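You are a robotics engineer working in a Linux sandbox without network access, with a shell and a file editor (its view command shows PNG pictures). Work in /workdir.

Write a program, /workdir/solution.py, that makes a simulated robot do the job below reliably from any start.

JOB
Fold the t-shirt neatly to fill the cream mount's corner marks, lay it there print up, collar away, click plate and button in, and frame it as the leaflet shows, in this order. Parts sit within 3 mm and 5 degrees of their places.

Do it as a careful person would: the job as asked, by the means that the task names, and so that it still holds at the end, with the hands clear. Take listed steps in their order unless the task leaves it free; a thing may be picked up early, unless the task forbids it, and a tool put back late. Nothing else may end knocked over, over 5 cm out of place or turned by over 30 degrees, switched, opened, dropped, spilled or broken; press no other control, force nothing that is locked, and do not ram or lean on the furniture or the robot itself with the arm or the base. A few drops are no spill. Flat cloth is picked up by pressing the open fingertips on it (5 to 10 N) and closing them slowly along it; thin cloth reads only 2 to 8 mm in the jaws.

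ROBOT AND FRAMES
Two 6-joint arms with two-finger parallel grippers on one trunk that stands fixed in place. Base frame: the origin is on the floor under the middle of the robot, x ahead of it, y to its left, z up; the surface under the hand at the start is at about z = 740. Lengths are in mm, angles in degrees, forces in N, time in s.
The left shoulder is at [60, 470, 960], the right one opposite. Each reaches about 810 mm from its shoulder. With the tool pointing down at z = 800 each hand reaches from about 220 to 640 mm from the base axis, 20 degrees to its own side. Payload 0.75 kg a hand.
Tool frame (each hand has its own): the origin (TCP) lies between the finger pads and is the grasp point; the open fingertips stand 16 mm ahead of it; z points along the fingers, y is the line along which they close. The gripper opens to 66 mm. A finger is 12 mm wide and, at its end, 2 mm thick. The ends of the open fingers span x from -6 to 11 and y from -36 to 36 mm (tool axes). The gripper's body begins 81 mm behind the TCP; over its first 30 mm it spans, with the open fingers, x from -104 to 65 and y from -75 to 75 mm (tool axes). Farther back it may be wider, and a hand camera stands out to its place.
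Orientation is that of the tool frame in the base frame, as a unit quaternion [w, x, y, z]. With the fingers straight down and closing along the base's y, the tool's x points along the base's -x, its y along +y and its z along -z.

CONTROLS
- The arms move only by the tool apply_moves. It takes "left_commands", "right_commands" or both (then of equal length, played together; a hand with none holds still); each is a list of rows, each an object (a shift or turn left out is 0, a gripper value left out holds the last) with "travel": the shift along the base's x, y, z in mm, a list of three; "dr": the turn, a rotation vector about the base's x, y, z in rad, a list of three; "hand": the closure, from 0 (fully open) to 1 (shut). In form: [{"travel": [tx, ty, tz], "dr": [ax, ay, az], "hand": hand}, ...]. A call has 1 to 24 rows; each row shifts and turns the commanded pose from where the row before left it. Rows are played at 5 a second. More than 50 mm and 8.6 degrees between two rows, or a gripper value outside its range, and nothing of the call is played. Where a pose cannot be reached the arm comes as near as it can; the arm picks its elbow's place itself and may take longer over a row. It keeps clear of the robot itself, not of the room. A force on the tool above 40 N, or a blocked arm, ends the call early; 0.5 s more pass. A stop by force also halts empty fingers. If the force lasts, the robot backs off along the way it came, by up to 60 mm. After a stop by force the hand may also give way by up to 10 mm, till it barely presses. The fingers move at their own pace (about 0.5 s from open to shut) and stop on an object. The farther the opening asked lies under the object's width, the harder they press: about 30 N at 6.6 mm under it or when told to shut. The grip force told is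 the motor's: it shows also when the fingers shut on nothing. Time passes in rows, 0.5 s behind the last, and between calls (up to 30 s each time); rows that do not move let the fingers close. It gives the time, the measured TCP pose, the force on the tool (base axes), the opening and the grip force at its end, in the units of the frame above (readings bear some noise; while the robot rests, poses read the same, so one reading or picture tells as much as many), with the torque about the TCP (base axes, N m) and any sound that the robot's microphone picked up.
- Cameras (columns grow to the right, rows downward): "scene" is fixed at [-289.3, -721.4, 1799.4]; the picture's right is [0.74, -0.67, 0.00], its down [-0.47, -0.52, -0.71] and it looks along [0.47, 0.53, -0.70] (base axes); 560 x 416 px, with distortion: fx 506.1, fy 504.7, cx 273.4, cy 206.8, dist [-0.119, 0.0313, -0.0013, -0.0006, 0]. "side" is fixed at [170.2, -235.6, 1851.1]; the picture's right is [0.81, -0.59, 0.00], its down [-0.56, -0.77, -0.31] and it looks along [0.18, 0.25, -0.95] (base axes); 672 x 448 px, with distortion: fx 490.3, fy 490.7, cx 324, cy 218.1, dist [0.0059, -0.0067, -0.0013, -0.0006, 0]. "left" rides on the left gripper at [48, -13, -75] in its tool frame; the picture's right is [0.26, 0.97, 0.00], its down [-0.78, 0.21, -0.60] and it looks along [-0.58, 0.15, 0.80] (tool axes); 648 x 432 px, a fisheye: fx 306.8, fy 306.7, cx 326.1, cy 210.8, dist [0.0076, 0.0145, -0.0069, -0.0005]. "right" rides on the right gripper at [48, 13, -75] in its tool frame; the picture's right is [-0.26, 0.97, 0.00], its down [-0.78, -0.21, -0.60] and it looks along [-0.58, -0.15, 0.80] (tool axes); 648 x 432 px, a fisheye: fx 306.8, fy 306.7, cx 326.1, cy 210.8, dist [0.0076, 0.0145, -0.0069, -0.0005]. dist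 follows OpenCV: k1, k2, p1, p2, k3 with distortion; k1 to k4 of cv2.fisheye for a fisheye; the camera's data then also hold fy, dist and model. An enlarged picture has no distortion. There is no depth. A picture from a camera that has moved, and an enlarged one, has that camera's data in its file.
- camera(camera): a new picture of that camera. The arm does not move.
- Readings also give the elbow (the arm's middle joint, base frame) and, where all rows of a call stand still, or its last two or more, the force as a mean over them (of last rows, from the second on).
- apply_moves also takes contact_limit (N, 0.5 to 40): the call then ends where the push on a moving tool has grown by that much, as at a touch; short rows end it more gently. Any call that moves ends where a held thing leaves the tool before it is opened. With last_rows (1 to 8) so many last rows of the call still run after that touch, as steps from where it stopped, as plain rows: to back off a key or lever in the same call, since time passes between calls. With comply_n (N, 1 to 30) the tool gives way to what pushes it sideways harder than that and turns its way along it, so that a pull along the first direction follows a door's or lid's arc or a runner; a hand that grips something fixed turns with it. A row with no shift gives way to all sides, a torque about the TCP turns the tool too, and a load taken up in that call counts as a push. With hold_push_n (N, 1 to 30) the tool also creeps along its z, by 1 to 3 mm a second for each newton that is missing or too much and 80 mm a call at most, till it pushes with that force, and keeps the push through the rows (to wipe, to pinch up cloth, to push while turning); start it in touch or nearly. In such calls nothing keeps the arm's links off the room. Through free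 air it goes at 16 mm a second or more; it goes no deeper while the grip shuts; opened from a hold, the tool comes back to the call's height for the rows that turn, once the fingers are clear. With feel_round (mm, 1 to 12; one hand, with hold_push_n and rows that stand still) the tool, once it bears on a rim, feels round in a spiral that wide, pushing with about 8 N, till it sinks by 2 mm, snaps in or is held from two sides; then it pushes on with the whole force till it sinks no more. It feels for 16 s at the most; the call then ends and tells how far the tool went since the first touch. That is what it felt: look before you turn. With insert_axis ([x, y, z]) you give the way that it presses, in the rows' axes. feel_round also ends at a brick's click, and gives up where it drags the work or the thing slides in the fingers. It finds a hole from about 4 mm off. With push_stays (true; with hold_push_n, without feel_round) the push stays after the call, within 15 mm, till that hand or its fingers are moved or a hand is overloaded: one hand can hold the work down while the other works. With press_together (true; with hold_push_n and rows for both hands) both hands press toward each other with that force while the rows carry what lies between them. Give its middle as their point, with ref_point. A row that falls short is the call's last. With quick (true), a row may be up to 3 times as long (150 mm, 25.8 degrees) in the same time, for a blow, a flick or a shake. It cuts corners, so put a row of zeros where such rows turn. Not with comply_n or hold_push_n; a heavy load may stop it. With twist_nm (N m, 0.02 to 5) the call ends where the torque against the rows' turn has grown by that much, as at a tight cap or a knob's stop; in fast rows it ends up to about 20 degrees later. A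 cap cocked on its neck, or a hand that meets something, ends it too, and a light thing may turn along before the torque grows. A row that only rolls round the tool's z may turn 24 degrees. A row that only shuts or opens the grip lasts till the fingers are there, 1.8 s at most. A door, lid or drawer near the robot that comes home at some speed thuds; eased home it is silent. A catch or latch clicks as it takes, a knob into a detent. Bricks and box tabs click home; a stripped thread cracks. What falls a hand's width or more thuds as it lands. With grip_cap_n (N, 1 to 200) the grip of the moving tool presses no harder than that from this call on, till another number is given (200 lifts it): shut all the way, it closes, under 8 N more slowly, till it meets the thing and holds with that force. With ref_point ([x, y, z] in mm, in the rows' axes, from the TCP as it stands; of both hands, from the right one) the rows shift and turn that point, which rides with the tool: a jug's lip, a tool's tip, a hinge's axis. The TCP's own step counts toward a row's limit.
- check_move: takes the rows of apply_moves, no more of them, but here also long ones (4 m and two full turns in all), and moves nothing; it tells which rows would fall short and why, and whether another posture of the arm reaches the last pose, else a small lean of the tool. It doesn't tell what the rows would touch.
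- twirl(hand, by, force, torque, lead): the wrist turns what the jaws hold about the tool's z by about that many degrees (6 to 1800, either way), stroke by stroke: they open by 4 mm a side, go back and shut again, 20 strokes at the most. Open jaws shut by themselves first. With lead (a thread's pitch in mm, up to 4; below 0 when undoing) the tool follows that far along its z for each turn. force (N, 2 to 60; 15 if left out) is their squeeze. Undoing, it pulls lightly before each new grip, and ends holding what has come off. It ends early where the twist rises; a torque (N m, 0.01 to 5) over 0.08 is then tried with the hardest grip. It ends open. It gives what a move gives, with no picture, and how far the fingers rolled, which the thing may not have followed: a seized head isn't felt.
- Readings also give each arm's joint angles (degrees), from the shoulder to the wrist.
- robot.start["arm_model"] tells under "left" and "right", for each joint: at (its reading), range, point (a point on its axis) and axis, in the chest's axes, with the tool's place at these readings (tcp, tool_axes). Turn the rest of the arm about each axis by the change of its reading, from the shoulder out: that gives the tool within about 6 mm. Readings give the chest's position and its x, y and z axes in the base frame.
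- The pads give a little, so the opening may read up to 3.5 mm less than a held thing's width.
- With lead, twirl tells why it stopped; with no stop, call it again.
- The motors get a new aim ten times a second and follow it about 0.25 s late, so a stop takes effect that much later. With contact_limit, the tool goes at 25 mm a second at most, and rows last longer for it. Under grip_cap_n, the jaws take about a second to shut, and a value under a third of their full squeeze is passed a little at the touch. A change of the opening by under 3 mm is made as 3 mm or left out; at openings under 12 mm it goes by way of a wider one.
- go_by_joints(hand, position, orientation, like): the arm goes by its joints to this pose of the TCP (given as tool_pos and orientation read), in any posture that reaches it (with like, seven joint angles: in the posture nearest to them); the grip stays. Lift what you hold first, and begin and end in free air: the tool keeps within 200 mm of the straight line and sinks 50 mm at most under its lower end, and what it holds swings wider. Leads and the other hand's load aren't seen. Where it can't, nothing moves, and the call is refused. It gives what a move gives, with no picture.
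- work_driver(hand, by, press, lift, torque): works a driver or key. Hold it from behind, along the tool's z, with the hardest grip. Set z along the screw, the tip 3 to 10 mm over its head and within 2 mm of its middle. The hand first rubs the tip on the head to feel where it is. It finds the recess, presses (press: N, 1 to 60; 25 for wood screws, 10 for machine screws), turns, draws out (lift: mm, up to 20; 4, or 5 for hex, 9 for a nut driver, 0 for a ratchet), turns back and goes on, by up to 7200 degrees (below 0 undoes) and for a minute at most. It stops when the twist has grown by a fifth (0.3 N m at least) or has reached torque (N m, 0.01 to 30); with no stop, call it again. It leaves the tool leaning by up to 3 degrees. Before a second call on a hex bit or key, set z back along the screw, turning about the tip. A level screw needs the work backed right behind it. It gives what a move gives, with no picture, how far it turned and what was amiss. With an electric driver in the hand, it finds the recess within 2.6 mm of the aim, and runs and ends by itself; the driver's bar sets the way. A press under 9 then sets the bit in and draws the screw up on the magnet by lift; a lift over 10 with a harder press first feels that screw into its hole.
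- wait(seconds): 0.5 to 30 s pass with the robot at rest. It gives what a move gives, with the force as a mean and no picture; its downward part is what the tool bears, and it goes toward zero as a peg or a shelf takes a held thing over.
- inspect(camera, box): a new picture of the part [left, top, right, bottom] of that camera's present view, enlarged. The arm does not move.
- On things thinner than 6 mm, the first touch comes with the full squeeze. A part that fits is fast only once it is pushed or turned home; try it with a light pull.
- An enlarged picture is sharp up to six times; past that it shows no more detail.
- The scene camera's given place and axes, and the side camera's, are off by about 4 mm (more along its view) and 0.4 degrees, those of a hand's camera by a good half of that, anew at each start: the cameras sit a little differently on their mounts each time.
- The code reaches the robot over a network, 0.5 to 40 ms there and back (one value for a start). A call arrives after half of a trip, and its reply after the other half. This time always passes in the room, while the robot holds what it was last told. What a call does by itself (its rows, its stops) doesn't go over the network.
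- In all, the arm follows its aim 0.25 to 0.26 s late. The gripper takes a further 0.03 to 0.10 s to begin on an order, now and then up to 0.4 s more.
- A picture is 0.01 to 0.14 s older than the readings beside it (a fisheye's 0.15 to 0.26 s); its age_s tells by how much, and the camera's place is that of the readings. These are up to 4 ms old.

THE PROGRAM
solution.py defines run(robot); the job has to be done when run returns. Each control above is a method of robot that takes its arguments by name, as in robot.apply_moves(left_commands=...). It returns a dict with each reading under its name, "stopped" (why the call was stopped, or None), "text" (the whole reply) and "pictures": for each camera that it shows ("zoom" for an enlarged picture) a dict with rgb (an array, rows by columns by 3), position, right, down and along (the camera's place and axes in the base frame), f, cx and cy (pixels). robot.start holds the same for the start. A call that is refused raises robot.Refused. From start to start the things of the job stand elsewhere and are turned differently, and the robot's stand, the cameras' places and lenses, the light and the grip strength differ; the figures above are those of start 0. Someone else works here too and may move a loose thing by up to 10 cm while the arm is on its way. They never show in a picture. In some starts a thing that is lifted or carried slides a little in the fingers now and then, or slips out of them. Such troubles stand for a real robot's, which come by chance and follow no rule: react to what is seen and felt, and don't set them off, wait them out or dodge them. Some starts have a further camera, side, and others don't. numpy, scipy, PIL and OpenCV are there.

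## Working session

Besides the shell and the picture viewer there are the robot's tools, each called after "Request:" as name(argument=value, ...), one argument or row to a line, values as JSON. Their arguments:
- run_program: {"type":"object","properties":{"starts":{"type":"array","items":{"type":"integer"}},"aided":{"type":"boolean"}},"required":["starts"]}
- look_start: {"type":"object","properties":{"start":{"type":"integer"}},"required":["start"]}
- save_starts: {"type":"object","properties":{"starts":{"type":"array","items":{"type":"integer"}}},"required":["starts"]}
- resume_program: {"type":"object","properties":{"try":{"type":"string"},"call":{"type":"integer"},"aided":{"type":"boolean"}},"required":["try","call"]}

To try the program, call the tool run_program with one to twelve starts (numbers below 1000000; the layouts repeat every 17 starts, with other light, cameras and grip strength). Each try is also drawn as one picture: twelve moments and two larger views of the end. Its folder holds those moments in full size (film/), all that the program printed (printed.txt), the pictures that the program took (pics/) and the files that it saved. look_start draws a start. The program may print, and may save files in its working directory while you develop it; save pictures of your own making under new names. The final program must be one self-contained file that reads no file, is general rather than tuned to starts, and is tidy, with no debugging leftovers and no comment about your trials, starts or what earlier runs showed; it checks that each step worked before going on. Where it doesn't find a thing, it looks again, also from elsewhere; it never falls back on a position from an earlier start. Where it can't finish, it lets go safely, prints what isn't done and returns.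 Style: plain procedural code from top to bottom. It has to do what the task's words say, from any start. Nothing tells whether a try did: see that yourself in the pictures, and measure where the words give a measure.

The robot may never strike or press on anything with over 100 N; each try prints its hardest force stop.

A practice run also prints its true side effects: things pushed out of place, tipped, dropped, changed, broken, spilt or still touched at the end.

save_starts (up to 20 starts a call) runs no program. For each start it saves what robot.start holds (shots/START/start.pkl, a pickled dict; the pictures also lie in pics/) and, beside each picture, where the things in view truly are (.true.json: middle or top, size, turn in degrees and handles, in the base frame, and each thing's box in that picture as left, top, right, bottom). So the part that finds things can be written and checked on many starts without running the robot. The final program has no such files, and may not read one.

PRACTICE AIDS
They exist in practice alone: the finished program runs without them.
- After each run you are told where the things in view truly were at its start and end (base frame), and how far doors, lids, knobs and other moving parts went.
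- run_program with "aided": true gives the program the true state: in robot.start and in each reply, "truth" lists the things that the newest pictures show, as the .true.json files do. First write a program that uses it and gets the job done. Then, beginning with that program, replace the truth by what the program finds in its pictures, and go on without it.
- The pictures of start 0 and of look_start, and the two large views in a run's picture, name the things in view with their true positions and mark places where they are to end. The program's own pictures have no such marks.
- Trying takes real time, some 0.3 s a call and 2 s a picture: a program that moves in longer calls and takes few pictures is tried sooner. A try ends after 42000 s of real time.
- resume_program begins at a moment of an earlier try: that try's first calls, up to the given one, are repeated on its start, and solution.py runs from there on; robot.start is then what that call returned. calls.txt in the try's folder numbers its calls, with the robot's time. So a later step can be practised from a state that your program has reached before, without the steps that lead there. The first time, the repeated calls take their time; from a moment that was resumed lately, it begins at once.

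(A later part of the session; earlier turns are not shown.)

```bash
cd /workdir; cat dev/p_7fold.py
```

```text
# ---------------------------------------------------------------- handling cloth

TRAIL, BEND = 100.0, 70.0


def level_grip(hand, point, yaw):
    """An attitude near this yaw that reaches a point with both fingertips level."""
    outward = bearing(hand, point)
    for share in np.linspace(0, 1, 7):
        turned = yaw + share * (nearest(outward, yaw) - yaw)
        for lean in range(0, 46 if share == 1 else 21, 2):
            R = attitude(turned, lean * heading(nearest(turned, outward)))
            if spare_reach(hand, point, R) > 12:
                return R
    return R


def holds_cloth(*hands, least=0.8):
    return all(least < gap(h) < 20 for h in hands)


def touching(point, R, opening):
    """Where the fingertips' middle is when their lowest corner rests on a point."""
    rise = max(3 * R[2, 0], -8.7 * R[2, 0]) + opening / 2 * abs(R[2, 1])
    return point + rise * UP - level(R[:, 0], 0) * (3 - 12 * np.clip(R[2, 0], -0.33, 0.33))


def pinch(spots, opening, thickness=3, push=7, drift=0):
    """Pinches up cloth. spots gives by hand a point on the surface under it, an attitude and the way into the cloth.

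    With a drift that way, the outer finger does most of the closing.
    """
    for attempt in range(3):
        def tips(width, rise, **options):
            return {h: way(touching(point + (4 * attempt + drift * (width == 0)) * inward, R, width) + rise * UP, R, width, **options)
                    for h, (point, R, inward) in spots.items()}

        move([tips(opening, 30 if attempt else 90), tips(opening, thickness + 12)])
        settle(*spots, within=2.5, degrees=1.5, rounds=2)
        move([tips(opening, thickness / 2, rows=2), tips(opening, thickness / 2, push=push - 1, rows=2),
              tips(0, thickness / 3, push=push, rows=4), tips(0, thickness / 3, push=push - 1, rows=2)])
        say('pinch', [(h, aim_of(h), tip_of(h) - aim_of(h), round(force(h)[2]), gap(h)) for h in spots])
        move([{h: way(tip_of(h) + 16 * UP + (10 - drift / 2) * inward, rows=2) for h, (_, _, inward) in spots.items()}])
        spots = {h: spot for h, spot in spots.items() if not holds_cloth(h, least=min(thickness / 4, 1.8))}
        if not spots:
            return True
        push += 2
    return False


def release(*hands, opening=30, away=None):
    """Opens the fingers and draws them out of the cloth."""
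    away = away or {h: 0 * UP for h in hands}
    move([{h: way() for h in hands}, {h: way(opening=opening) for h in hands},
          {h: way(aim_of(h) + away[h] - 30 * S.aim[h][1][:, 2], speed=100) for h in hands}])


def swing(ends, heights, n, speed):
    """Carries what the hands hold over to their end poses in pointed arcs, which do not drag the cloth. False if it slips."""
    legs = [{h: way(S.aim[h][0] + s * (tip - S.aim[h][0]) + (1 - abs(2 * s - 1)) * heights[h] * UP,
                    turn(s * rotvec(R @ S.aim[h][1].T)) @ S.aim[h][1], speed=speed) for h, (tip, R) in ends.items()}
            for s in (1 - np.cos(np.linspace(0, np.pi, n + 1)[1:])) / 2]
    return move(legs) and holds_cloth(*ends)


def draw_heap(heap):
    """Drags the heap by its sleeve tip, off what lies under it and till the left hand can reach its hem corner."""
    shift = next((shift for shift in np.arange(60, 400, 10)[:, None] * heading(100)
                  if norm((heap.corner + shift - shoulder('left'))[:2]) < 640), 150 * heading(130))
    point = heap.sleeve + heap.R @ vec(-10, -14, 0)
    end = level(point + shift + 40 * unit(shift), TABLE + 14)
    frame_beyond(end[1] + 25)
    hand = min(HANDS, key=lambda h: max(norm((each - shoulder(h))[:2]) for each in (point, end)))
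    if pinch({hand: (point, level_grip(hand, point, nearest(heap.yaw + 45, bearing(hand, point))), heading(heap.yaw - 130))}, 26):
        go(hand, way(end, speed=150))
    release(hand)
    stand_back(hand)


def scooping(point, inward):
    """An attitude of the right hand with its outer finger well below the inner one, so that it gets under an edge."""
    leant = [within_reach('right', point, attitude(angle_of(inward) - 90, side * inward)) for side in range(30, -1, -5)]
    R = next((each for each in leant if spare_reach('right', point, each) > 8 and each[2, 2] < -0.64), leant[-1])
    return next((each for each in (R @ about_up(spin) for spin in range(40)) if each[2, 1] > 0.45), R @ about_up(40))


def take_corner(heap):
    """Takes the hem corner that sticks out of the heap in the left hand. False if the heap has been moved or the pinch fails."""
    corner = heap.corner + heap.R @ vec(10, -9, 0)
    R = level_grip('left', corner, heap.yaw - 65)
    go('left', way(corner + 90 * UP, R, 36))
    return (not has_moved(heap) and pinch({'left': (corner, R, heading(heap.yaw - 50))}, 36)
            and go('left', way(corner + 25 * UP + 15 * heading(heap.yaw + 117), attitude(heap.yaw - 60, 38 * heading(heap.yaw - 62))))
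            and holds_cloth('left'))


def scoop_corner(heap):
    """Takes the hem corner on top of the heap in the right hand.

    A thick grip holds the sleeve under it too, a thin one hardly anything; both are given up.
    """
    inward, depth = heading(heap.yaw + 73), 0
    for _ in range(4):
        start, end = (on_shirt(heap, 70.5, -140, 766 - 4.5 * depth) + (inset + 3 * depth) * inward for inset in (8, 14))
        R = scooping(end, inward)
        go('right', way(start + 70 * UP - 20 * inward, R, 38 + 3 * depth), way(start + 35 * UP))
        settle('right', within=2, degrees=2, rounds=2)
        go('right', way(start, speed=80), way(end), way(opening=0, rows=3), way(rows=2))
        say('scoop', depth, tip_of('right') - aim_of('right'), gap('right'))
        if 1.5 < gap('right') < 3.25 and go('right', way(end + 50 * UP)) and holds_cloth('right'):
            return
        depth += -0.8 if gap('right') > 3.25 else 1 - gap('right') / 3
        go('right', way(opening=30, rows=2), way(aim_of('right') - 21 * inward + 10 * UP, speed=80))


def over_lane(hand, x, y, z, lean, speed=240):
    """A waypoint ahead of the table's edge and to the hand's own side of the line that the shirt is laid along."""
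    return way(vec(S.edge + x, S.lane + SIDE[hand] * y, z), attitude(0, (lean, -SIDE[hand] * lean)), speed=speed)


def lay_out(span):
    """Lifts the shirt by its hem corners and lays it toward the robot, so that it lies face down, collar away. False if it slips."""
    y = span / 2
    stations = ((147, 90, 950, 20), (177, y, 1130, 20), (292, y, 1100, 20), (302, y, 1070, 20),
                (217, y, 950, 12), (127, y, 840, 4), (27, y, 765, 0), (12, y, 752, 0, 60))
    return move([{h: over_lane(h, *station) for h in HANDS} for station in stations]) and holds_cloth(*HANDS)


def lay_out_alone(hand):
    """Lays the shirt out by one hem corner: trails it till the other corner hangs just over its place, then lays the hem over sideways."""
    arc = [(45, 240 * np.sin(angle) - 105, 752 + 228 * np.cos(angle), 20 * np.cos(angle), 150) for angle in np.radians(range(0, 91, 15))]
    go(hand, *[over_lane(hand, *station) for station in [(200, 20, 1150, 20), (280, -20, 1110, 20), (200, -60, 1020, 20), *arc]])


def pinch_hem(shirt, hand):
    """Pinches up a corner of the hem, which lies along the table's near edge, and leans out of the other hand's way."""
    side = SIDE[hand]
    corner = farthest(shirt.line, vec(S.edge + 25, S.lane + 115 * side, TABLE), vec(-1, side, 0), 85)
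    point = vec(max(corner[0] + 14, S.mount[0] - 219, 255), corner[1] - 11 * side, TABLE)
    pinch({hand: (point, level_grip(hand, point, 0), unit(vec(1, -side, 0)))}, 24)
    go(hand, way(R=attitude(0, (5, -22 * side))))


def take_hem():
    """Takes the heap by its hem corners; by the left one at least."""
    for _ in range(4):
        heap = clear_way()
        if take_corner(heap):
            return scoop_corner(heap)
        release('left')
        stand_back('left')
    raise Stuck('the hem could not be taken')


def lay_down(span):
    """Lays out the shirt that the hands hold, and lets it go. False if only one hand held it to the end."""
    by_both = holds_cloth(*HANDS) and lay_out(span)
    if by_both:
        release(*HANDS, opening=24)
    else:
        holder, other = sorted(HANDS, key=holds_cloth, reverse=True)
        say('ALONE', holder, gap('left'), gap('right'))
        release(other)
        stand_back(other)
        if holds_cloth(holder):
            lay_out_alone(holder)
        release(holder, opening=24)
    stand_back(*HANDS)
    return by_both


def spread_shirt():
    """Gives the shirt as it lies flat, face down and collar away, with nothing else in its way.

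    Till it does, it is taken by its hem again; if it lies tangled, by one corner, so that it hangs free.
    """
    take_hem()
    say('caught', caught())
    S.watched = fold_zone()
    for attempt in range(9):
        by_both, shirt = lay_down(214 if attempt else 244), find_laid()
        rumpled = np.percentile(shirt.misses, 90)
        if by_both and rumpled < min(13 + 3 * attempt, 28):
            return shirt
        for h in [HANDS[attempt // 2 % 2]] if by_both and rumpled > 45 else HANDS:
            pinch_hem(shirt, h)
    raise Stuck('the shirt could not be spread out')


def draw_crease(hand, shirt, side):
    """A curled sleeve has slack: carries it farther in by as much as the hand's camera shows the crease too far out."""
    s = (aim_of(hand) - shirt.origin) @ shirt.R[:, 0]
    c = picture(hand)
    m = chart(c, on_shirt(shirt, s - 25, side * 75, TABLE + 6), (25, 30), 1.0, shirt.R)
    excess = 105 - 60 * green(m.rgb).mean() - FOLD
    say('crease', hand, round(excess, 1), keep('crease', c) and '')
    if excess > 2:
        go(hand, way(aim_of(hand) - side * min(2 * excess, 28) * shirt.R[:, 1], speed=60), way())


def fold_in(shirt, side, grips, crease):
    """Folds one side of the shirt in. grips tells by hand how far from the hem and from the middle it is taken."""
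    yaw, inward = angle_of(shirt.R[:, 0]), -side * shirt.R[:, 1]
    spots, ends, heights = {}, {}, {}
    for h, (s, d) in grips.items():
        point = on_shirt(shirt, s, side * d)
        R = level_grip(h, point, yaw - side * 15 * (s > 100))
        spots[h], heights[h] = (point, R, inward), 0.85 * (d - crease)
        ends[h] = (on_shirt(shirt, s + 4 * (s > 100), side * (2 * crease - d), TABLE + 18), R)
    pinch(spots, 24)
    holders = [h for h in grips if holds_cloth(h)]
    if holders and swing({h: ends[h] for h in holders}, heights, 6, 140):
        for h in holders:
            if grips[h][0] > 200:
                draw_crease(h, shirt, side)
    release(*grips, opening=22, away={h: 6 * inward for h in grips})
    stand_back(*grips)


def fold_sides(shirt):
    """Folds each side in, the nearer hand at the sleeve and the other near the hem, as near as the robot's body lets it."""
    for near, far, folded in (('left', 'right', ['left']), ('right', 'left', HANDS)):
        side = SIDE[near]
        sleeve = min(widest(shirt, side, 212, 270)[0], 235)
        s, d = hem_corner(shirt, side)
        hem = max(s + 14, 286 - on_shirt(shirt, 0, side * d)[0])
        fold_in(shirt, side, {h: (s, side_edge(shirt, s, side) - 11) for h, s in ((near, sleeve), (far, hem))}, FOLD + 7.5)
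        follow(shirt, folded)


def mend_sides(shirt):
    """Folds in what still sticks out at the sides."""
    for h in 2 * HANDS:
        s, d = widest(shirt, SIDE[h], 8, 310)
        if d > FOLD + 18:
            say('MEND', h, round(s), round(d))
            fold_in(shirt, SIDE[h], {h: (max(s, 18), d - 9)}, np.interp(d, (115, 140), (FOLD - 8, FOLD + 5)))
            follow(shirt, HANDS)


def fold_in_half(shirt):
    """Folds the collar end over onto the hem, a shoulder in each hand. If one slips, the other lays it back."""
    lengths = (shirt.line - shirt.origin) @ shirt.R[:, 0]
    hem, collar = np.percentile(lengths, 3), lengths.max()
    s = collar - 36
    askew = np.diff([side_edge(shirt, each, 1) - side_edge(shirt, each, -1) for each in (s, hem + 25)])[0] / 2
    spots, ends = {}, {}
    for h in HANDS:
        d = SIDE[h] * (side_edge(shirt, s, SIDE[h]) - 9)
        point = on_shirt(shirt, s, d)
        outward = bearing(h, point)
        spots[h] = (point, within_reach(h, point - 15 * UP, attitude(outward, 22 * heading(outward))), -shirt.R @ unit(vec(1, SIDE[h], 0)))
        ends[h] = (on_shirt(shirt, hem + 28, d + askew, TABLE + 22), attitude(-SIDE[h] * 100, (0, -SIDE[h] * 29)))
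    say('half', round(hem), round(collar), round(askew))
    if pinch(spots, 26, 8) and not swing(ends, dict.fromkeys(HANDS, 125), 10, 180):
        say('SLIPPED')
        height = 0.4 * norm((aim_of('left') - spots['left'][0])[:2]) - (aim_of('left')[2] - TABLE) / 2
        swing({h: (point + 14 * UP + 8 * shirt.R[:, 0], R) for h, (point, R, _) in spots.items()}, dict.fromkeys(HANDS, max(height, 0)), 10, 180)
    release(*HANDS, opening=26, away={h: shirt.R @ vec(-6, 4 * SIDE[h], 0) for h in HANDS})
    stand_back(*HANDS)


def tuck_in(shirt, packet):
    """Pushes a sleeve that has slipped out at a side of the packet back between its layers. Gives the packet as it then lies."""
    for _ in range(3):
        if packet.width < 2 * MARKS[1] + 18:
            break
        shirt.line = packet.line
        (s, d), hand = max(((widest(shirt, SIDE[h], 10, 170), h) for h in HANDS), key=lambda each: each[0][1])
        R = leaning(angle_of(-SIDE[hand] * shirt.R[:, 1]), 25)
        start, end = (touching(on_shirt(shirt, s, SIDE[hand] * each, TABLE + 2.5), R, 36) for each in (d + 14, FOLD - 4))
        say('TUCK', hand, round(s), round(d))
        go(hand, way(start + 70 * UP, R, 36), way(start + 14 * UP))
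        settle(hand, within=2.5)
        go(hand, way(start, speed=60), way(end + 2 * UP, speed=40), way(), way(start + 10 * UP, speed=80))
        stand_back(hand)
        packet = find_packet(on_shirt(shirt, 85, 0, TABLE + 9), 0)
    return packet


def fold_shirt():
    shirt = spread_shirt()
    fold_sides(shirt)
    for _ in range(3):
        mend_sides(shirt)
        fold_in_half(shirt)
        packet = find_packet(on_shirt(shirt, 85, 0, TABLE + 9), 0)
        if packet.length < 2 * MARKS[0] + 30:
            return tuck_in(shirt, packet)
        follow(shirt, HANDS)
    raise Stuck('the shirt could not be folded in half')


def tow_route(axle, goal):
    """Places and headings of a hand that leads the packet, which trails it like a cart, round two bends till it faces the robot."""
    far = goal[0] + BEND
    first = min(axle[1] - goal[1] - BEND, far - axle[0])
    return [(vec(far - radius, y, TABLE + 45) + radius * heading(angle + 90) + TRAIL * heading(angle), angle)
            for radius, y, start in ((first, axle[1] - first, 0), (BEND, goal[1] + BEND, -90)) for angle in np.linspace(start, start - 90, 13)]


def tow_to_mount(packet):
    """Draws the packet by its fold onto the mount, with half a turn. Where it slips, it is taken again."""
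    lead = packet.length / 2 - 8
    route = tow_route(packet.middle + vec(lead - TRAIL, 0, 0), on_mount(TRAIL + 8 - lead, -4))
    for _ in range(4):
        ahead = heading(packet.yaw)
        point = level(packet.middle + (packet.length / 2 - 1) * ahead)
        point[2] = ground_under(point)[0]
        there = (pinch({'right': (point, level_grip('right', point, packet.yaw + 90), -ahead)}, 36, 12, drift=12)
                 and go('right', *[way(place, attitude(angle + 88), speed=140) for place, angle in route],
                        way(on_mount(-lead, 0, BOARD + 15), attitude(-90), speed=60)) and holds_cloth('right'))
        at = tip_of('right')
        release('right', opening=18, away={'right': vec(-4, 0, 0)})
        stand_back('right')
        if there or norm((at - on_mount(-lead, 0))[:2]) < 25:
            return
        say('SLIPPED')
        route = route[np.argmin([norm(place - at) for place, _ in route]):]
        packet = find_packet(level(at - lead * heading(route[0][1]), TABLE + 9), route[0][1])
    raise Stuck('the shirt did not get to the mount')


def nudge(packet, gain):
    """Slides the packet to the middle of the marks and turns it square, under the spread fingertips.

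    Its layers give, so the hand goes farther by a gain.
    """
    start = level(packet.middle, BOARD + 11)
    end, R, push = start + gain * level(S.mount - start, 0), level_grip('right', start, 0), 2 + 3 * gain
    go('right', way(start + 70 * UP, R, 66), way(start + 25 * UP))
    settle('right', within=2)
    go('right', way(start, speed=60), way(push=push, rows=2),
       way(end, about_up(-gain * packet.yaw) @ R, push=push, speed=50, rows=5), way(push=push, rows=2))
    say('nudged', tip_of('right') - aim_of('right'))
    go('right', way(end + 50 * UP, speed=100))
    stand_back('right')


def square_up(within):
    """Sees to it that the packet lies in the corner marks, within so many mm and half as many degrees if it can."""
    gain, before = 1.1, np.inf
    for attempt in range(6):
        packet = find_packet(on_mount(0, 0, BOARD + 9), 0)
        say('laid', laid())
        off = max(norm((packet.middle - S.mount)[:2]), 2 * abs(packet.yaw))
        if off < max(within, 3 * attempt + 1):
            return
        gain, before = gain + 0.6 * (off > 0.7 * before), off
        nudge(packet, gain)
    raise Stuck('the shirt does not lie in the corner marks')


def lay_on_mount(packet):
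    S.watched = S.mount
    tow_to_mount(packet)
    S.shirt_laid = True
    square_up(6)
    if not shows_print():
        raise Stuck('the shirt does not lie print up')


def clear_way():
    """Moves frame, plate and button from where the shirt is to be folded. Gives the heap, ready to be taken.

    A part that does not show may lie under the heap, which is then drawn aside.
    """
    S.edge, S.lane = max(S.mount[0] - 225, 270), np.clip(0, S.mount[1] + 240, S.mount[1] + 420)
    for _ in range(4):
        frame_beyond(S.lane + 175)
        parked, heap = all([park_part(name) for name in HOLES]), find_heap()
        if parked and norm((heap.corner - shoulder('left'))[:2]) < 665:
            return heap
        if heap.sleeve[1] < S.mount[1] + 520:
            draw_heap(heap)
    raise Stuck('the shirt is out of reach' if parked else 'plate or button was not found')
```

```bash
cd /workdir; ls runs/073_start517 runs/073_start527; wc -l runs/073_start5*/calls.txt; tail -60 runs/073_start517/calls.txt | cut -c1-250
```

```text
runs/073_start517:
calls.txt
film.png
printed.txt
solution.py

runs/073_start527:
calls.txt
film.png
printed.txt
solution.py
  316 runs/073_start512/calls.txt
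  289 runs/073_start513/calls.txt
  404 runs/073_start514/calls.txt
  533 runs/073_start515/calls.txt
  311 runs/073_start516/calls.txt
  523 runs/073_start517/calls.txt
  364 runs/073_start518/calls.txt
  380 runs/073_start524/calls.txt
  294 runs/073_start525/calls.txt
  353 runs/073_start526/calls.txt
  275 runs/073_start527/calls.txt
  508 runs/073_start528/calls.txt
 4550 total
464 578.9 s apply_moves
465 579.6 s apply_moves
466 579.6 s inspect
467 579.7 s inspect
468 580.7 s apply_moves
469 581.5 s apply_moves
470 582.2 s apply_moves
471 582.9 s apply_moves
472 582.9 s inspect
473 582.9 s inspect
474 583.8 s apply_moves
475 584.5 s apply_moves
476 585.2 s apply_moves
477 586.0 s apply_moves
478 586.7 s apply_moves
479 587.4 s apply_moves
480 588.7 s apply_moves
481 593.5 s apply_moves
482 595.4 s apply_moves
483 598.1 s apply_moves
484 598.1 s inspect
485 598.2 s inspect
486 601.3 s apply_moves
487 602.0 s apply_moves
488 602.7 s apply_moves
489 602.7 s inspect
490 602.8 s inspect
491 605.7 s apply_moves
492 605.7 s inspect
493 605.8 s inspect
494 607.6 s apply_moves
495 608.6 s apply_moves
496 609.3 s apply_moves
497 609.3 s inspect
498 609.4 s inspect
499 610.4 s apply_moves
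500 611.1 s apply_moves
501 611.9 s apply_moves
502 612.6 s apply_moves
503 612.6 s inspect
504 612.6 s inspect
505 613.5 s apply_moves
506 614.2 s apply_moves
507 614.9 s apply_moves
508 615.6 s apply_moves
509 615.7 s inspect
510 615.7 s inspect
511 616.5 s apply_moves
512 617.2 s apply_moves
513 618.2 s apply_moves
514 618.9 s apply_moves
515 619.6 s apply_moves
516 620.3 s apply_moves
517 621.7 s apply_moves
518 626.4 s apply_moves
519 628.1 s apply_moves
520 631.1 s apply_moves
521 632.2 s apply_moves
522 633.3 s apply_moves
523 634.3 s apply_moves
```

```bash
cd /workdir; tools/g 072 'sits|down|^air' | cut -c1-200 | head -100
```

```text
== 058_start357
down [-2.1 0.6 1. ] 747.5 [6.1 9.1]
down [-1.7 -0.7 -0.1] 748.5 [0. 0.]
down [0.9 0.2 0.3] 747.7 [10.9 1.2]
sits [ 6.4 610.8 39. ] 0.0 81.9
sits [-16.7 247.6 39. ] 0.0 -0.4
air 50 (([-1.6, 0.3, 88. ]), ([-1.2, -0.4, -1.1]), ([-1.3, -0.6, -0.3]))
air 30 (([ 0.4, -1.1, 69.2]), ([ 0.1, -0.3, 0.1]), ([ 0. , 0.2, -0. ]))
air 16 (([ 1. , -1.3, 54.5]), ([0.2, 0.1, 0.1]), ([-0. , 0.1, -0.2]))
down [-0.5 0.8 40.8] [ 0.1 -0.2 -0. ]
sits [ 0. 0.8 40.8] 0.1 -0.1
Done.
== 058_start358
down [-0.9 0.8 -4.1] 752.5 [13.1 8.8]
down [ 1.5 0.6 -1.7] 748.8 [0. 0.]
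down [ 1.8 -0.9 2. ] 745.6 [10.3 3.6]
sits [ 35.4 624.4 39. ] 0.0 9.9
sits [-24.9 244.6 39. ] 0.0 0.3
air 50 (([ 1. , 1.1, 88.1]), ([0.9, 1.2, 0.4]), ([-0.7, -0.1, -0.1]))
air 30 (([ 0.2, -0.5, 66.4]), ([-0.3, 0.1, -3.2]), ([-0.5, 0.5, -0.1]))
air 16 (([-0.8, 0.2, 52.6]), ([-0.5, 0.3, -0.3]), ([-0.4, -0.2, 0.2]))
down [ 0.3 -1.6 41. ] [ 0.1 -0.3 -0.2]
sits [ 0.7 -1.4 41.7] 0.9 0.1
Done.
== 058_start361
down [ 0.4 -0.6 -2.1] 749.0 [0. 0.]
down [1.2 0.6 1.2] 746.6 [7.3 8.1]
down [-0.2 0.3 0.1] 747.2 [0. 0.]
down [-1.1 1.1 -0.2] 748.6 [10.4 -3.3]
sits [-28.6 719.6 39. ] 0.0 -0.2
sits [-25.9 445.9 39. ] 0.0 -0.6
air 50 (([-1.1, -1.6, 87.5]), ([-2.8, -0.8, -0.7]), ([-0.4, -0.8, -0.1]))
air 30 (([ 0. , 0.5, 68. ]), ([-0.3, 0.4, -0. ]), ([-0.4, -0.3, -0. ]))
air 16 (([ 1.8, 0.5, 55.5]), ([ 0.1, -0.1, 0.9]), ([ 0.3, -0. , -0. ]))
down [-0.4 0.1 40.9] [ 0.1 -0. 0.2]
sits [ 0.6 1. 40.9] 0.1 0.2
Done.
== 058_start362
down [0.4 1.7 1.3] 739.9 [ 8.7 -0. ]
down [ 1.5 -0.8 -7.8] 749.6 [-27.8 6.2]
down [ 1.9 -2.8 0.4] 746.2 [0. 0.]
down [ 2.4 -1.4 1.5] 745.9 [10.9 -0.3]
sits [-31.2 622.7 39. ] 0.0 -0.8
sits [-12.1 301.5 39. ] 0.0 -0.5
air 50 (([ 1.1, 2. , 87.8]), ([ 1. , 1.9, -0.4]), ([-1.2, -1.2, -0.3]))
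air 30 (([ 2.2, 3.8, 69.1]), ([0.8, 4.7, 1.6]), ([-1.8, 0.8, -1.2]))
air 16 (([-1. , -4.2, 52.3]), ([-0.6, -4.7, -1.6]), ([ 1.5, -0.9, 1. ]))
down [ 1. 0.5 39.3] [-0.1 -0.2 0.1]
sits [ 1. 0.6 40. ] 0.2 0.4
Done.
== 058_start363
down [ 0.4 -0.2 2. ] 745.7 [0. 0.]
down [-0.1 0.2 1.2] 747.3 [7.4 8.1]
down [-1. -0.2 0.4] 747.2 [0. 0.]
down [-1.3 0.4 1.5] 746.9 [10.9 -0.1]
down [ 0.5 2.9 -2.6] 751.7 [-11.2 9.7]
down [ 1.1 -0.9 -2. ] 751.3 [-11.2 9.8]
down [ 0.2 0.7 -2.8] 751.7 [-11.2 9.8]
down [-0.2 -0. -0.5] 749.4 [-11.2 9.8]
down [-0.7 -0.8 -0. ] 748.4 [10.9 -0.1]
down [ 1.5 0.4 -1.2] 750.4 [-11.2 9.8]
down [ 1.1 1.3 -0.5] 749.7 [-11.2 9.8]
down [-0.2 1.7 -2.6] 751.5 [-11.2 9.8]
down [-0.9 1.3 -0.7] 749.3 [-11.2 9.7]
Not done: click the button in, set the frame (the button did not click in).
== 058_start364
down [ 1.6 -0.1 -0.1] 747.2 [0. 0.]
down [-1.6 0.2 1. ] 746.2 [0. 0.]
down [ 1.9 0.8 -0.4] 748.6 [ 6.9 -8.4]
sits [-29.7 629. 39. ] 0.0 -0.6
sits [-11.2 295.7 39. ] 0.0 -0.6
air 50 (([ 0.2, 4.6, 87. ]), ([-0.6, 4.5, -2.1]), ([-1.1, -1.3, 0.4]))
air 30 (([-0.5, 0.5, 68.6]), ([-0.3, -0.1, 0. ]), ([ 0.2, -0. , -0.2]))
air 16 (([-0.5, -0.3, 55.5]), ([ 0.7, -0.2, 0.3]), ([-0. , 0.2, 0. ]))
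down [ 0.2 0.9 40.1] [ 0. -0.4 0.1]
sits [ 0.6 1.3 40.4] 0.2 0.1
Done.
== 058_start365
down [-1.1 -1.1 -0.2] 749.4 [6.4 8.8]
down [-0.4 -0.6 -6.9] 748.9 [ 17.9 -22.2]
down [ 1.7 -0.5 -1.7] 749.1 [0. 0.]
down [-1.4 -1.2 2.4] 745.8 [ 9.9 -4.7]
sits [-26.9 728.4 39. ] 0.0 0.5
sits [-10.7 496.9 39. ] 0.0 0.1
air 50 (([-2.9, 0.6, 88.6]), ([-2.8, 0.7, 1. ]), ([-0.8, -0.6, -0.1]))
air 30 (([-1.3, 0. , 68.2]), ([ 0.4, -0.3, 0.4]), ([ 0.3, 0.6, -0.5]))
air 16 (([-0.4, -0.5, 53.2]), ([-0.1, -0.8, -0.8]), ([-0.1, 0.2, -0.1]))
down [-0.1 0.4 39.4] [-0.1 -0.3 -0.2]
sits [ 1. 1. 40.2] 0.5 0.0
Done.
== 058_start366
down [ 3.4 -0.3 1.7] 745.6 [0. 0.]
Not done: fold the shirt, lay it on the mount, click the plate in, click the button in, set the frame (plate or button was not found).
== 058_start368
down [-0.4 -3.1 -2.2] 750.4 [3.2 2.4]
down [-1.5 -0.1 -1.8] 750.3 [7.1 8.3]
down [ 1.6 -1.6 2.3] 744.7 [0. 0.]
down [-0.7 -1.3 2. ] 746.4 [10.9 1. ]
sits [ 35. 612.9 39. ] 0.0 30.3
sits [-23.3 248.7 39. ] 0.0 -0.4
```

```bash
cd /workdir; cat tools/g; for d in runs/06[0-9]_* runs/072_*; do [ -f $d/log.txt ] || continue; s=$(grep -E '^(sits|down \[[^]]*\] \[|air 16)' $d/log.txt | tail -8 | awk '/^air/{f=1} f' | sed -e 's/array//g' | tr -s ' ' | tr '\n' '|' | cut -c1-330); [ -n "$s" ] && echo "$(basename $d) $s"; done
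```

```text
#!/bin/bash
# tools/g RUN regex [start]: matching log lines
for d in /workdir/runs/$(printf %03d $1)_start${3:-*}; do echo "== $(basename $d)"; grep -E "$2" $d/log.txt | sed -E "s/apply_moves//; s/_commands//g; s/'//g; s/array//g; s/ +/ /g; s/real [^ ]*//; s/\(the readings are from after the stop\)//; s/; the commanded pose is now the measured one//g; s/ STOP .*/ STOP/; s/([0-9]\.[0-9])[0-9]+/\1/g" | cut -c1-${W:-170}; tail -n 4 $d/printed.txt; done
060_start374 air 16 (([ 0.8, 0.1, 55.1]), ([-0.5, 0.4, 0.2]), ([-0.1, -0.2, -0. ]))|down [ 0.4 0.2 40.3] [ 0.1 -0.2 0.4]|sits [ 1.7 0.2 39.3] 0.2 0.3|
060_start375 air 16 (([ 0.1, -1. , 56.7]), ([-0. , -0.2, 2.1]), ([-1.1, -0.1, -0.3]))|down [ 1.7 -1.8 49.4] [-0.1 -0.3 -0. ]|down [ 4. -2.1 45.7] [ 0.3 -0.8 -0. ]|sits [ 1.1 6. 48.8] 2.9 0.1|air 16 (([ 1. , 7.5, 51.3]), ([ 0.7, 8.2, -5.3]), ([-2. , 0.3, -0.2]))|down [ 1.5 -2.2 45.4] [ 0.2 -0.3 0. ]|down [ 2.3 -1.7 43.6] [-0.3 0. -0.2]|
060_start376 air 16 (([ 0. , -0.5, 51.5]), ([ 0.4, -0.2, -0.7]), ([-0.3, 0.2, -0.1]))|down [-0.7 -2.2 38.2] [-0. 0. -0.2]|sits [-0.7 -1.6 38.7] 0.3 -0.1|
060_start377 air 16 (([-0.1, 2.2, 54.6]), ([ 0.1, 0.3, -0.2]), ([-0.1, -0.1, 0. ]))|down [ 2.4 0.4 44.7] [-0. -0.7 -0. ]|down [ 1.4 0.1 40.7] [ 0.2 -0.3 0.1]|sits [ 1.2 1.1 40.7] 0.3 0.2|
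060_start378 air 16 (([-4.9, 0.5, 58.3]), ([-5.6, 0.5, 3.9]), ([ 1.9, -1.8, 1.9]))|down [ 0.9 0.2 47. ] [-0.3 -0.5 0.3]|down [ 3. -0.1 45.1] [ 0. -0.7 0.2]|sits [ 3.3 -4.2 37. ] 3.9 -1.9|air 16 (([-6.8, -1.9, 55.6]), ([-5.8, -3. , 1.8]), ([ 2.5, -1.2, 1.1]))|down [ 0.5 -0.5 45.6] [ 0. -0.2 -0.1]|down [ 1.5 -0.5 43.1] [-0. -0.8 -0. ]|sits [ 3
060_start379 air 16 (([-0.8, 0.1, 54.4]), ([-1.3, 0.9, 1.2]), ([ 0.1, -0.4, 0.1]))|down [-0.9 0.6 39.9] [-0.1 -0.5 0.2]|sits [-0.8 1.1 39.3] 0.2 0.0|
060_start380 air 16 (([-6.4, -0.7, 56.8]), ([-5.2, -1.5, 4.2]), ([ 3.2, 1. , -0.6]))|down [ 3.1 0.4 46.6] [ 0.2 -1.5 0.2]|down [ 4.5 0.1 46.1] [ 0.2 -0.7 -0. ]|sits [ 6.1 -0.9 44.5] 1.7 0.4|air 16 (([ 0.8, -0.2, 55.1]), ([ 0. , 0.1, -0.4]), ([-0.1, -0. , -0.2]))|down [ 0.9 0.6 39.1] [ 0.1 -0.3 0.1]|sits [ 1.4 0.8 40. ] 0.6 0.2|
060_start381 air 16 (([ 2.7, 18.8, 69.3]), ([ 2.8, 17.8, 15.3]), ([ 1.3, 0.1, -0.1]))|down [ 0.3 -0.9 50.3] [-0.2 -0.2 0. ]|down [ 4.4 -0.6 40. ] [ 0.2 -1. -0. ]|sits [-2.4 0.7 38.2] 6.1 1.6|
060_start382 air 16 (([ 0.1, 0.1, 53.9]), ([-0.6, -0.5, 0.2]), ([ 0.1, -0. , -0.2]))|down [-0.2 -0.3 38.8] [-0.2 -0.3 -0.3]|sits [ 1.3 0. 39.5] 0.3 -0.4|
060_start384 air 16 (([-1.7, 1.1, 50.6]), ([-0.5, 1.8, -2.8]), ([-1. , -1. , -0.5]))|down [ 0.3 0.6 39.9] [-0.1 -0.4 -0.3]|sits [ 2.4 4.1 31.9] 2.1 -0.5|air 16 (([ 2.7, 2.5, 51.1]), ([ 1.1, 2.1, -3.5]), ([-0.7, -1.1, -0.2]))|down [ 0.7 2. 37.5] [-0.1 -0.3 -0.1]|sits [ 0.7 2.5 34. ] 1.7 -0.7|
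060_start385 air 16 (([ 0. , -0.6, 54.9]), ([0.3, 0. , 0.6]), ([-0. , 0.2, -0.2]))|down [ 0. 0.1 39.4] [-0. -0. 0.2]|sits [ 0.2 0.7 40.4] 0.2 0.3|
062_start378 air 16 (([ 0.5, 0.8, 54.2]), ([0.4, 0.4, 0.8]), ([-0.4, 0.2, -0.2]))|down [ 0.8 0.1 43.4] [-0. -0.7 0.4]|down [ 1.2 0.2 39.2] [-0. -0. -0.]|sits [ 1.8 -0.4 39.1] 0.4 0.2|
063_start378 air 16 (([ 6.4, -0.8, 57.9]), ([6.8, 0.6, 3.6]), ([ 0.7, 1.2, -1.7]))|down [ 0.1 0.1 39.8] [-0.3 -0.1 0.2]|sits [ 1.5 0.7 39.1] 0.4 -0.1|
069_start403 air 16 (([ 0.2, -0.2, 57.4]), ([ 0. , -0.2, 0.9]), ([ 0.6, -0.2, -0.1]))|down [ 1.3 0.5 40.5] [ 0.2 -0.2 -0.1]|sits [ 1.7 1.5 39.8] 0.1 -0.0|
069_start404 air 16 (([-0.2, -0.8, 54.6]), ([-0.2, -0.2, -0. ]), ([-0. , -0.1, -0.1]))|down [ 4.5 0.7 44.5] [ 0.3 -1.3 -0.1]|down [ 4. 0.4 43.4] [-0. -0.5 0.1]|sits [ 0.4 -0.2 39.7] 0.2 -0.2|
069_start405 air 16 (([-0.3, 0.1, 54.1]), ([-0.4, -0.2, 0.1]), ([-0.3, -0. , 0.2]))|down [ 1.2 0.9 41.5] [-0.2 -0.5 0.1]|sits [ 1.6 2. 39.5] 0.2 -0.2|
069_start406 air 16 (([ 0. , -0.1, 53.1]), ([ 0.5, -0.2, -0.3]), ([ 0.1, 0.2, -0.2]))|down [ 0.1 -0.7 39.3] [ 0. -0.2 0. ]|sits [ 0.5 0.3 40.6] 0.3 0.2|
069_start407 air 16 (([-0.4, 0.6, 55.7]), ([-0.6, -0. , 1.2]), ([ 0.3, -0.8, 0.4]))|down [ 0.6 0.5 43. ] [ 0.4 -0.7 -0.1]|down [ 1. 0.8 42.3] [0.2 0.2 0. ]|sits [ 1.3 2. 41.5] 0.3 0.0|
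069_start408 air 16 (([-1.6, -1.2, 54.1]), ([-1.3, 0.3, -0.5]), ([-0.8, 0.4, 0.3]))|down [ 2.8 0.4 45.9] [ 0.6 -0.7 0.1]|down [ 3.9 1.2 43.1] [-0.1 -0.9 -0.1]|sits [ 5.4 1.7 44.5] 1.8 -0.1|air 16 (([ 0.1, -0.1, 53.7]), ([ 0.2, 0.1, -0. ]), ([ 0. , -0.4, -0.2]))|down [ 1. 0.4 39.3] [ 0.1 0. -0.1]|sits [ 1.4 1.3 39.6] 0.1 -0.1|
069_start409 air 16 (([ 0.2, 0. , 55.1]), ([-0.2, 0.1, 0.3]), ([-0.2, 0.1, 0.2]))|down [ 1.3 -1.3 40.6] [-0.1 -0.2 -0.2]|sits [ 2.1 0.6 43.9] 1.7 0.3|air 16 (([-1.7, 1. , 55.3]), ([-0.3, 0.1, -0.1]), ([0.3, 0.3, 0.1]))|down [ 1.3 -2.1 39.1] [-0.1 -0.6 -0.2]|sits [ 2.3 0.4 44. ] 1.7 0.4|air 16 (([-0.8, 2.5, 54.1]), ([-0.3, 0.3, 0.4]), ([ 0.2,
069_start411 air 16 (([ 2. , 0.2, 55.6]), ([-0.5, 0.2, 0.6]), ([ 0.3, -0.4, -0.1]))|down [ 0.3 -1.6 40.3] [ 0. -0.3 0.1]|sits [ 2.2 -0. 39. ] 0.2 0.2|
069_start412 air 16 (([ 0.6, 0.3, 54.1]), ([-0.5, -0.2, 0.6]), ([ 0.3, -0.3, 0.2]))|down [ 1.1 0.9 41.1] [ 0. -0.4 0.1]|sits [ 2. 1.3 39.7] 0.2 0.0|
069_start413 air 16 (([-0.5, -1.3, 55.8]), ([-1. , -0.2, 1. ]), ([ 0.2, -1.5, 0. ]))|down [-1.6 -0.6 41.4] [-0.2 -0.2 -0.3]|sits [-1.1 0.5 41.7] 0.1 -0.2|
072_start500 air 16 (([-0. , 0.1, 55.8]), ([-0.2, -0.1, 1.2]), ([-0.5, -0.2, 0.3]))|down [ 0.4 0.6 43.7] [ 0.2 -0.4 0.1]|down [ 0.5 1.1 42.9] [ 0.1 -0.2 0.2]|sits [ 1.3 0.1 40.9] 0.2 0.1|
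072_start502 air 16 (([ 0.5, -0.7, 55. ]), ([-0.2, -0.2, 0.2]), ([ 0.2, -0.1, -0.2]))|down [ 0.4 -0.9 40.4] [ 0.1 -0.1 -0.1]|sits [ 1.2 -0.4 40. ] 0.2 -0.1|
072_start503 air 16 (([-0.3, -1.2, 53.6]), ([-0.4, -0.7, 0.3]), ([0.3, 0. , 0. ]))|down [-0.5 -0.7 40.8] [ 0. -0.7 0.1]|sits [-0. 0.5 39.6] 0.1 0.0|
072_start504 air 16 (([-0.5, -0.3, 52.2]), ([ 1. , 0.6, -0.4]), ([-1.2, 0.1, -0.1]))|down [ 0.3 -1.2 43.6] [-0.1 -0.3 -0.1]|down [ 1.5 -1.1 42.6] [ 0. -0.1 -0.3]|sits [ 1.7 0.1 39.7] 0.1 0.2|
072_start505 air 16 (([-1.7, 0.5, 53.9]), ([-1.5, 0.3, 0.9]), ([ 0.2, -0.7, 0.6]))|down [-0.5 1.3 40.8] [ 0.2 -0.1 0.4]|sits [ 0.1 1.7 43.1] 1.3 0.2|air 16 (([ 0.4, -0.3, 56.7]), ([0.3, 0.5, 0.8]), ([-0.2, 0.5, -0.2]))|down [ 1.5 2. 50.2] [ 0.3 -0.5 0.3]|down [ 3.4 1.5 47.8] [ 0.6 -1. 0. ]|sits [-2.1 -1.3 41.8] 1.1 0.2|
072_start506 air 16 (([ 0.3, 0.4, 56.2]), ([-0.3, -0.4, 1. ]), ([0.8, 0. , 0. ]))|down [ 0.8 0.2 39.4] [ 0. -0.4 0. ]|sits [ 1.3 0.8 39.4] 0.1 0.1|
072_start508 air 16 (([-0.9, -0.4, 54.2]), ([ 0. , -0.3, 0.4]), ([-0.3, 0.3, -0.1]))|down [-0.7 -0. 40.4] [0. 0.1 0.1]|sits [ 0.4 1.5 40.4] 0.2 0.0|
072_start509 air 16 (([-1.7, -0.1, 54. ]), ([-1.6, -0.5, 0.1]), ([ 0.7, -1.9, -0. ]))|down [-0.7 -0.3 39.7] [ 0.1 -0.1 0.2]|sits [ 1. -0. 39.4] 0.2 0.0|
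072_start510 air 16 (([ 1.3, -0.2, 52.4]), ([ 1.3, 0.3, -0.8]), ([-0.6, 0.4, -0.1]))|down [ 0.7 -0.1 39.4] [-0.3 -0.3 0.4]|sits [ 0.8 1.2 39.9] 0.1 0.2|
072_start511 air 16 (([-0.1, -0.8, 54.3]), ([ 0.2, -0.7, -0.1]), ([ 0.1, 0.2, -0.2]))|down [-1.2 -0.3 40.9] [-0. -0.3 -0.2]|sits [ 0.6 1.1 39.5] 0.1 0.1|
```

```bash
cd /workdir; python3 -c "
from PIL import Image
for s in (517,527):
    im=Image.open('runs/073_start%d/film.png'%s); print(im.size)
"; cat runs/073_start517/printed.txt runs/073_start527/printed.txt; tail -42 runs/073_start527/calls.txt | tr '\n' ';'
```

```text
(1280, 1000)
(1280, 1000)
Not done: set the frame (the frame does not sit round the mount).
Done.
234 355.3 s inspect;235 360.2 s apply_moves;236 361.4 s apply_moves;237 363.3 s apply_moves;238 367.4 s apply_moves;239 367.4 s camera;240 367.6 s inspect;241 372.1 s apply_moves;242 372.8 s apply_moves;243 372.9 s inspect;244 375.6 s apply_moves;245 375.6 s inspect;246 379.1 s apply_moves;247 380.1 s apply_moves;248 380.8 s apply_moves;249 381.6 s apply_moves;250 382.3 s apply_moves;251 382.3 s inspect;252 382.4 s inspect;253 383.5 s apply_moves;254 384.2 s apply_moves;255 384.3 s inspect;256 384.3 s inspect;257 385.3 s apply_moves;258 386.0 s apply_moves;259 386.8 s apply_moves;260 387.5 s apply_moves;261 387.5 s inspect;262 387.6 s inspect;263 388.4 s apply_moves;264 389.2 s apply_moves;265 389.9 s apply_moves;266 390.7 s apply_moves;267 391.4 s apply_moves;268 392.3 s apply_moves;269 393.6 s apply_moves;270 398.4 s apply_moves;271 403.1 s apply_moves;272 404.9 s apply_moves;273 408.1 s apply_moves;274 408.1 s inspect;275 408.1 s inspect;
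```

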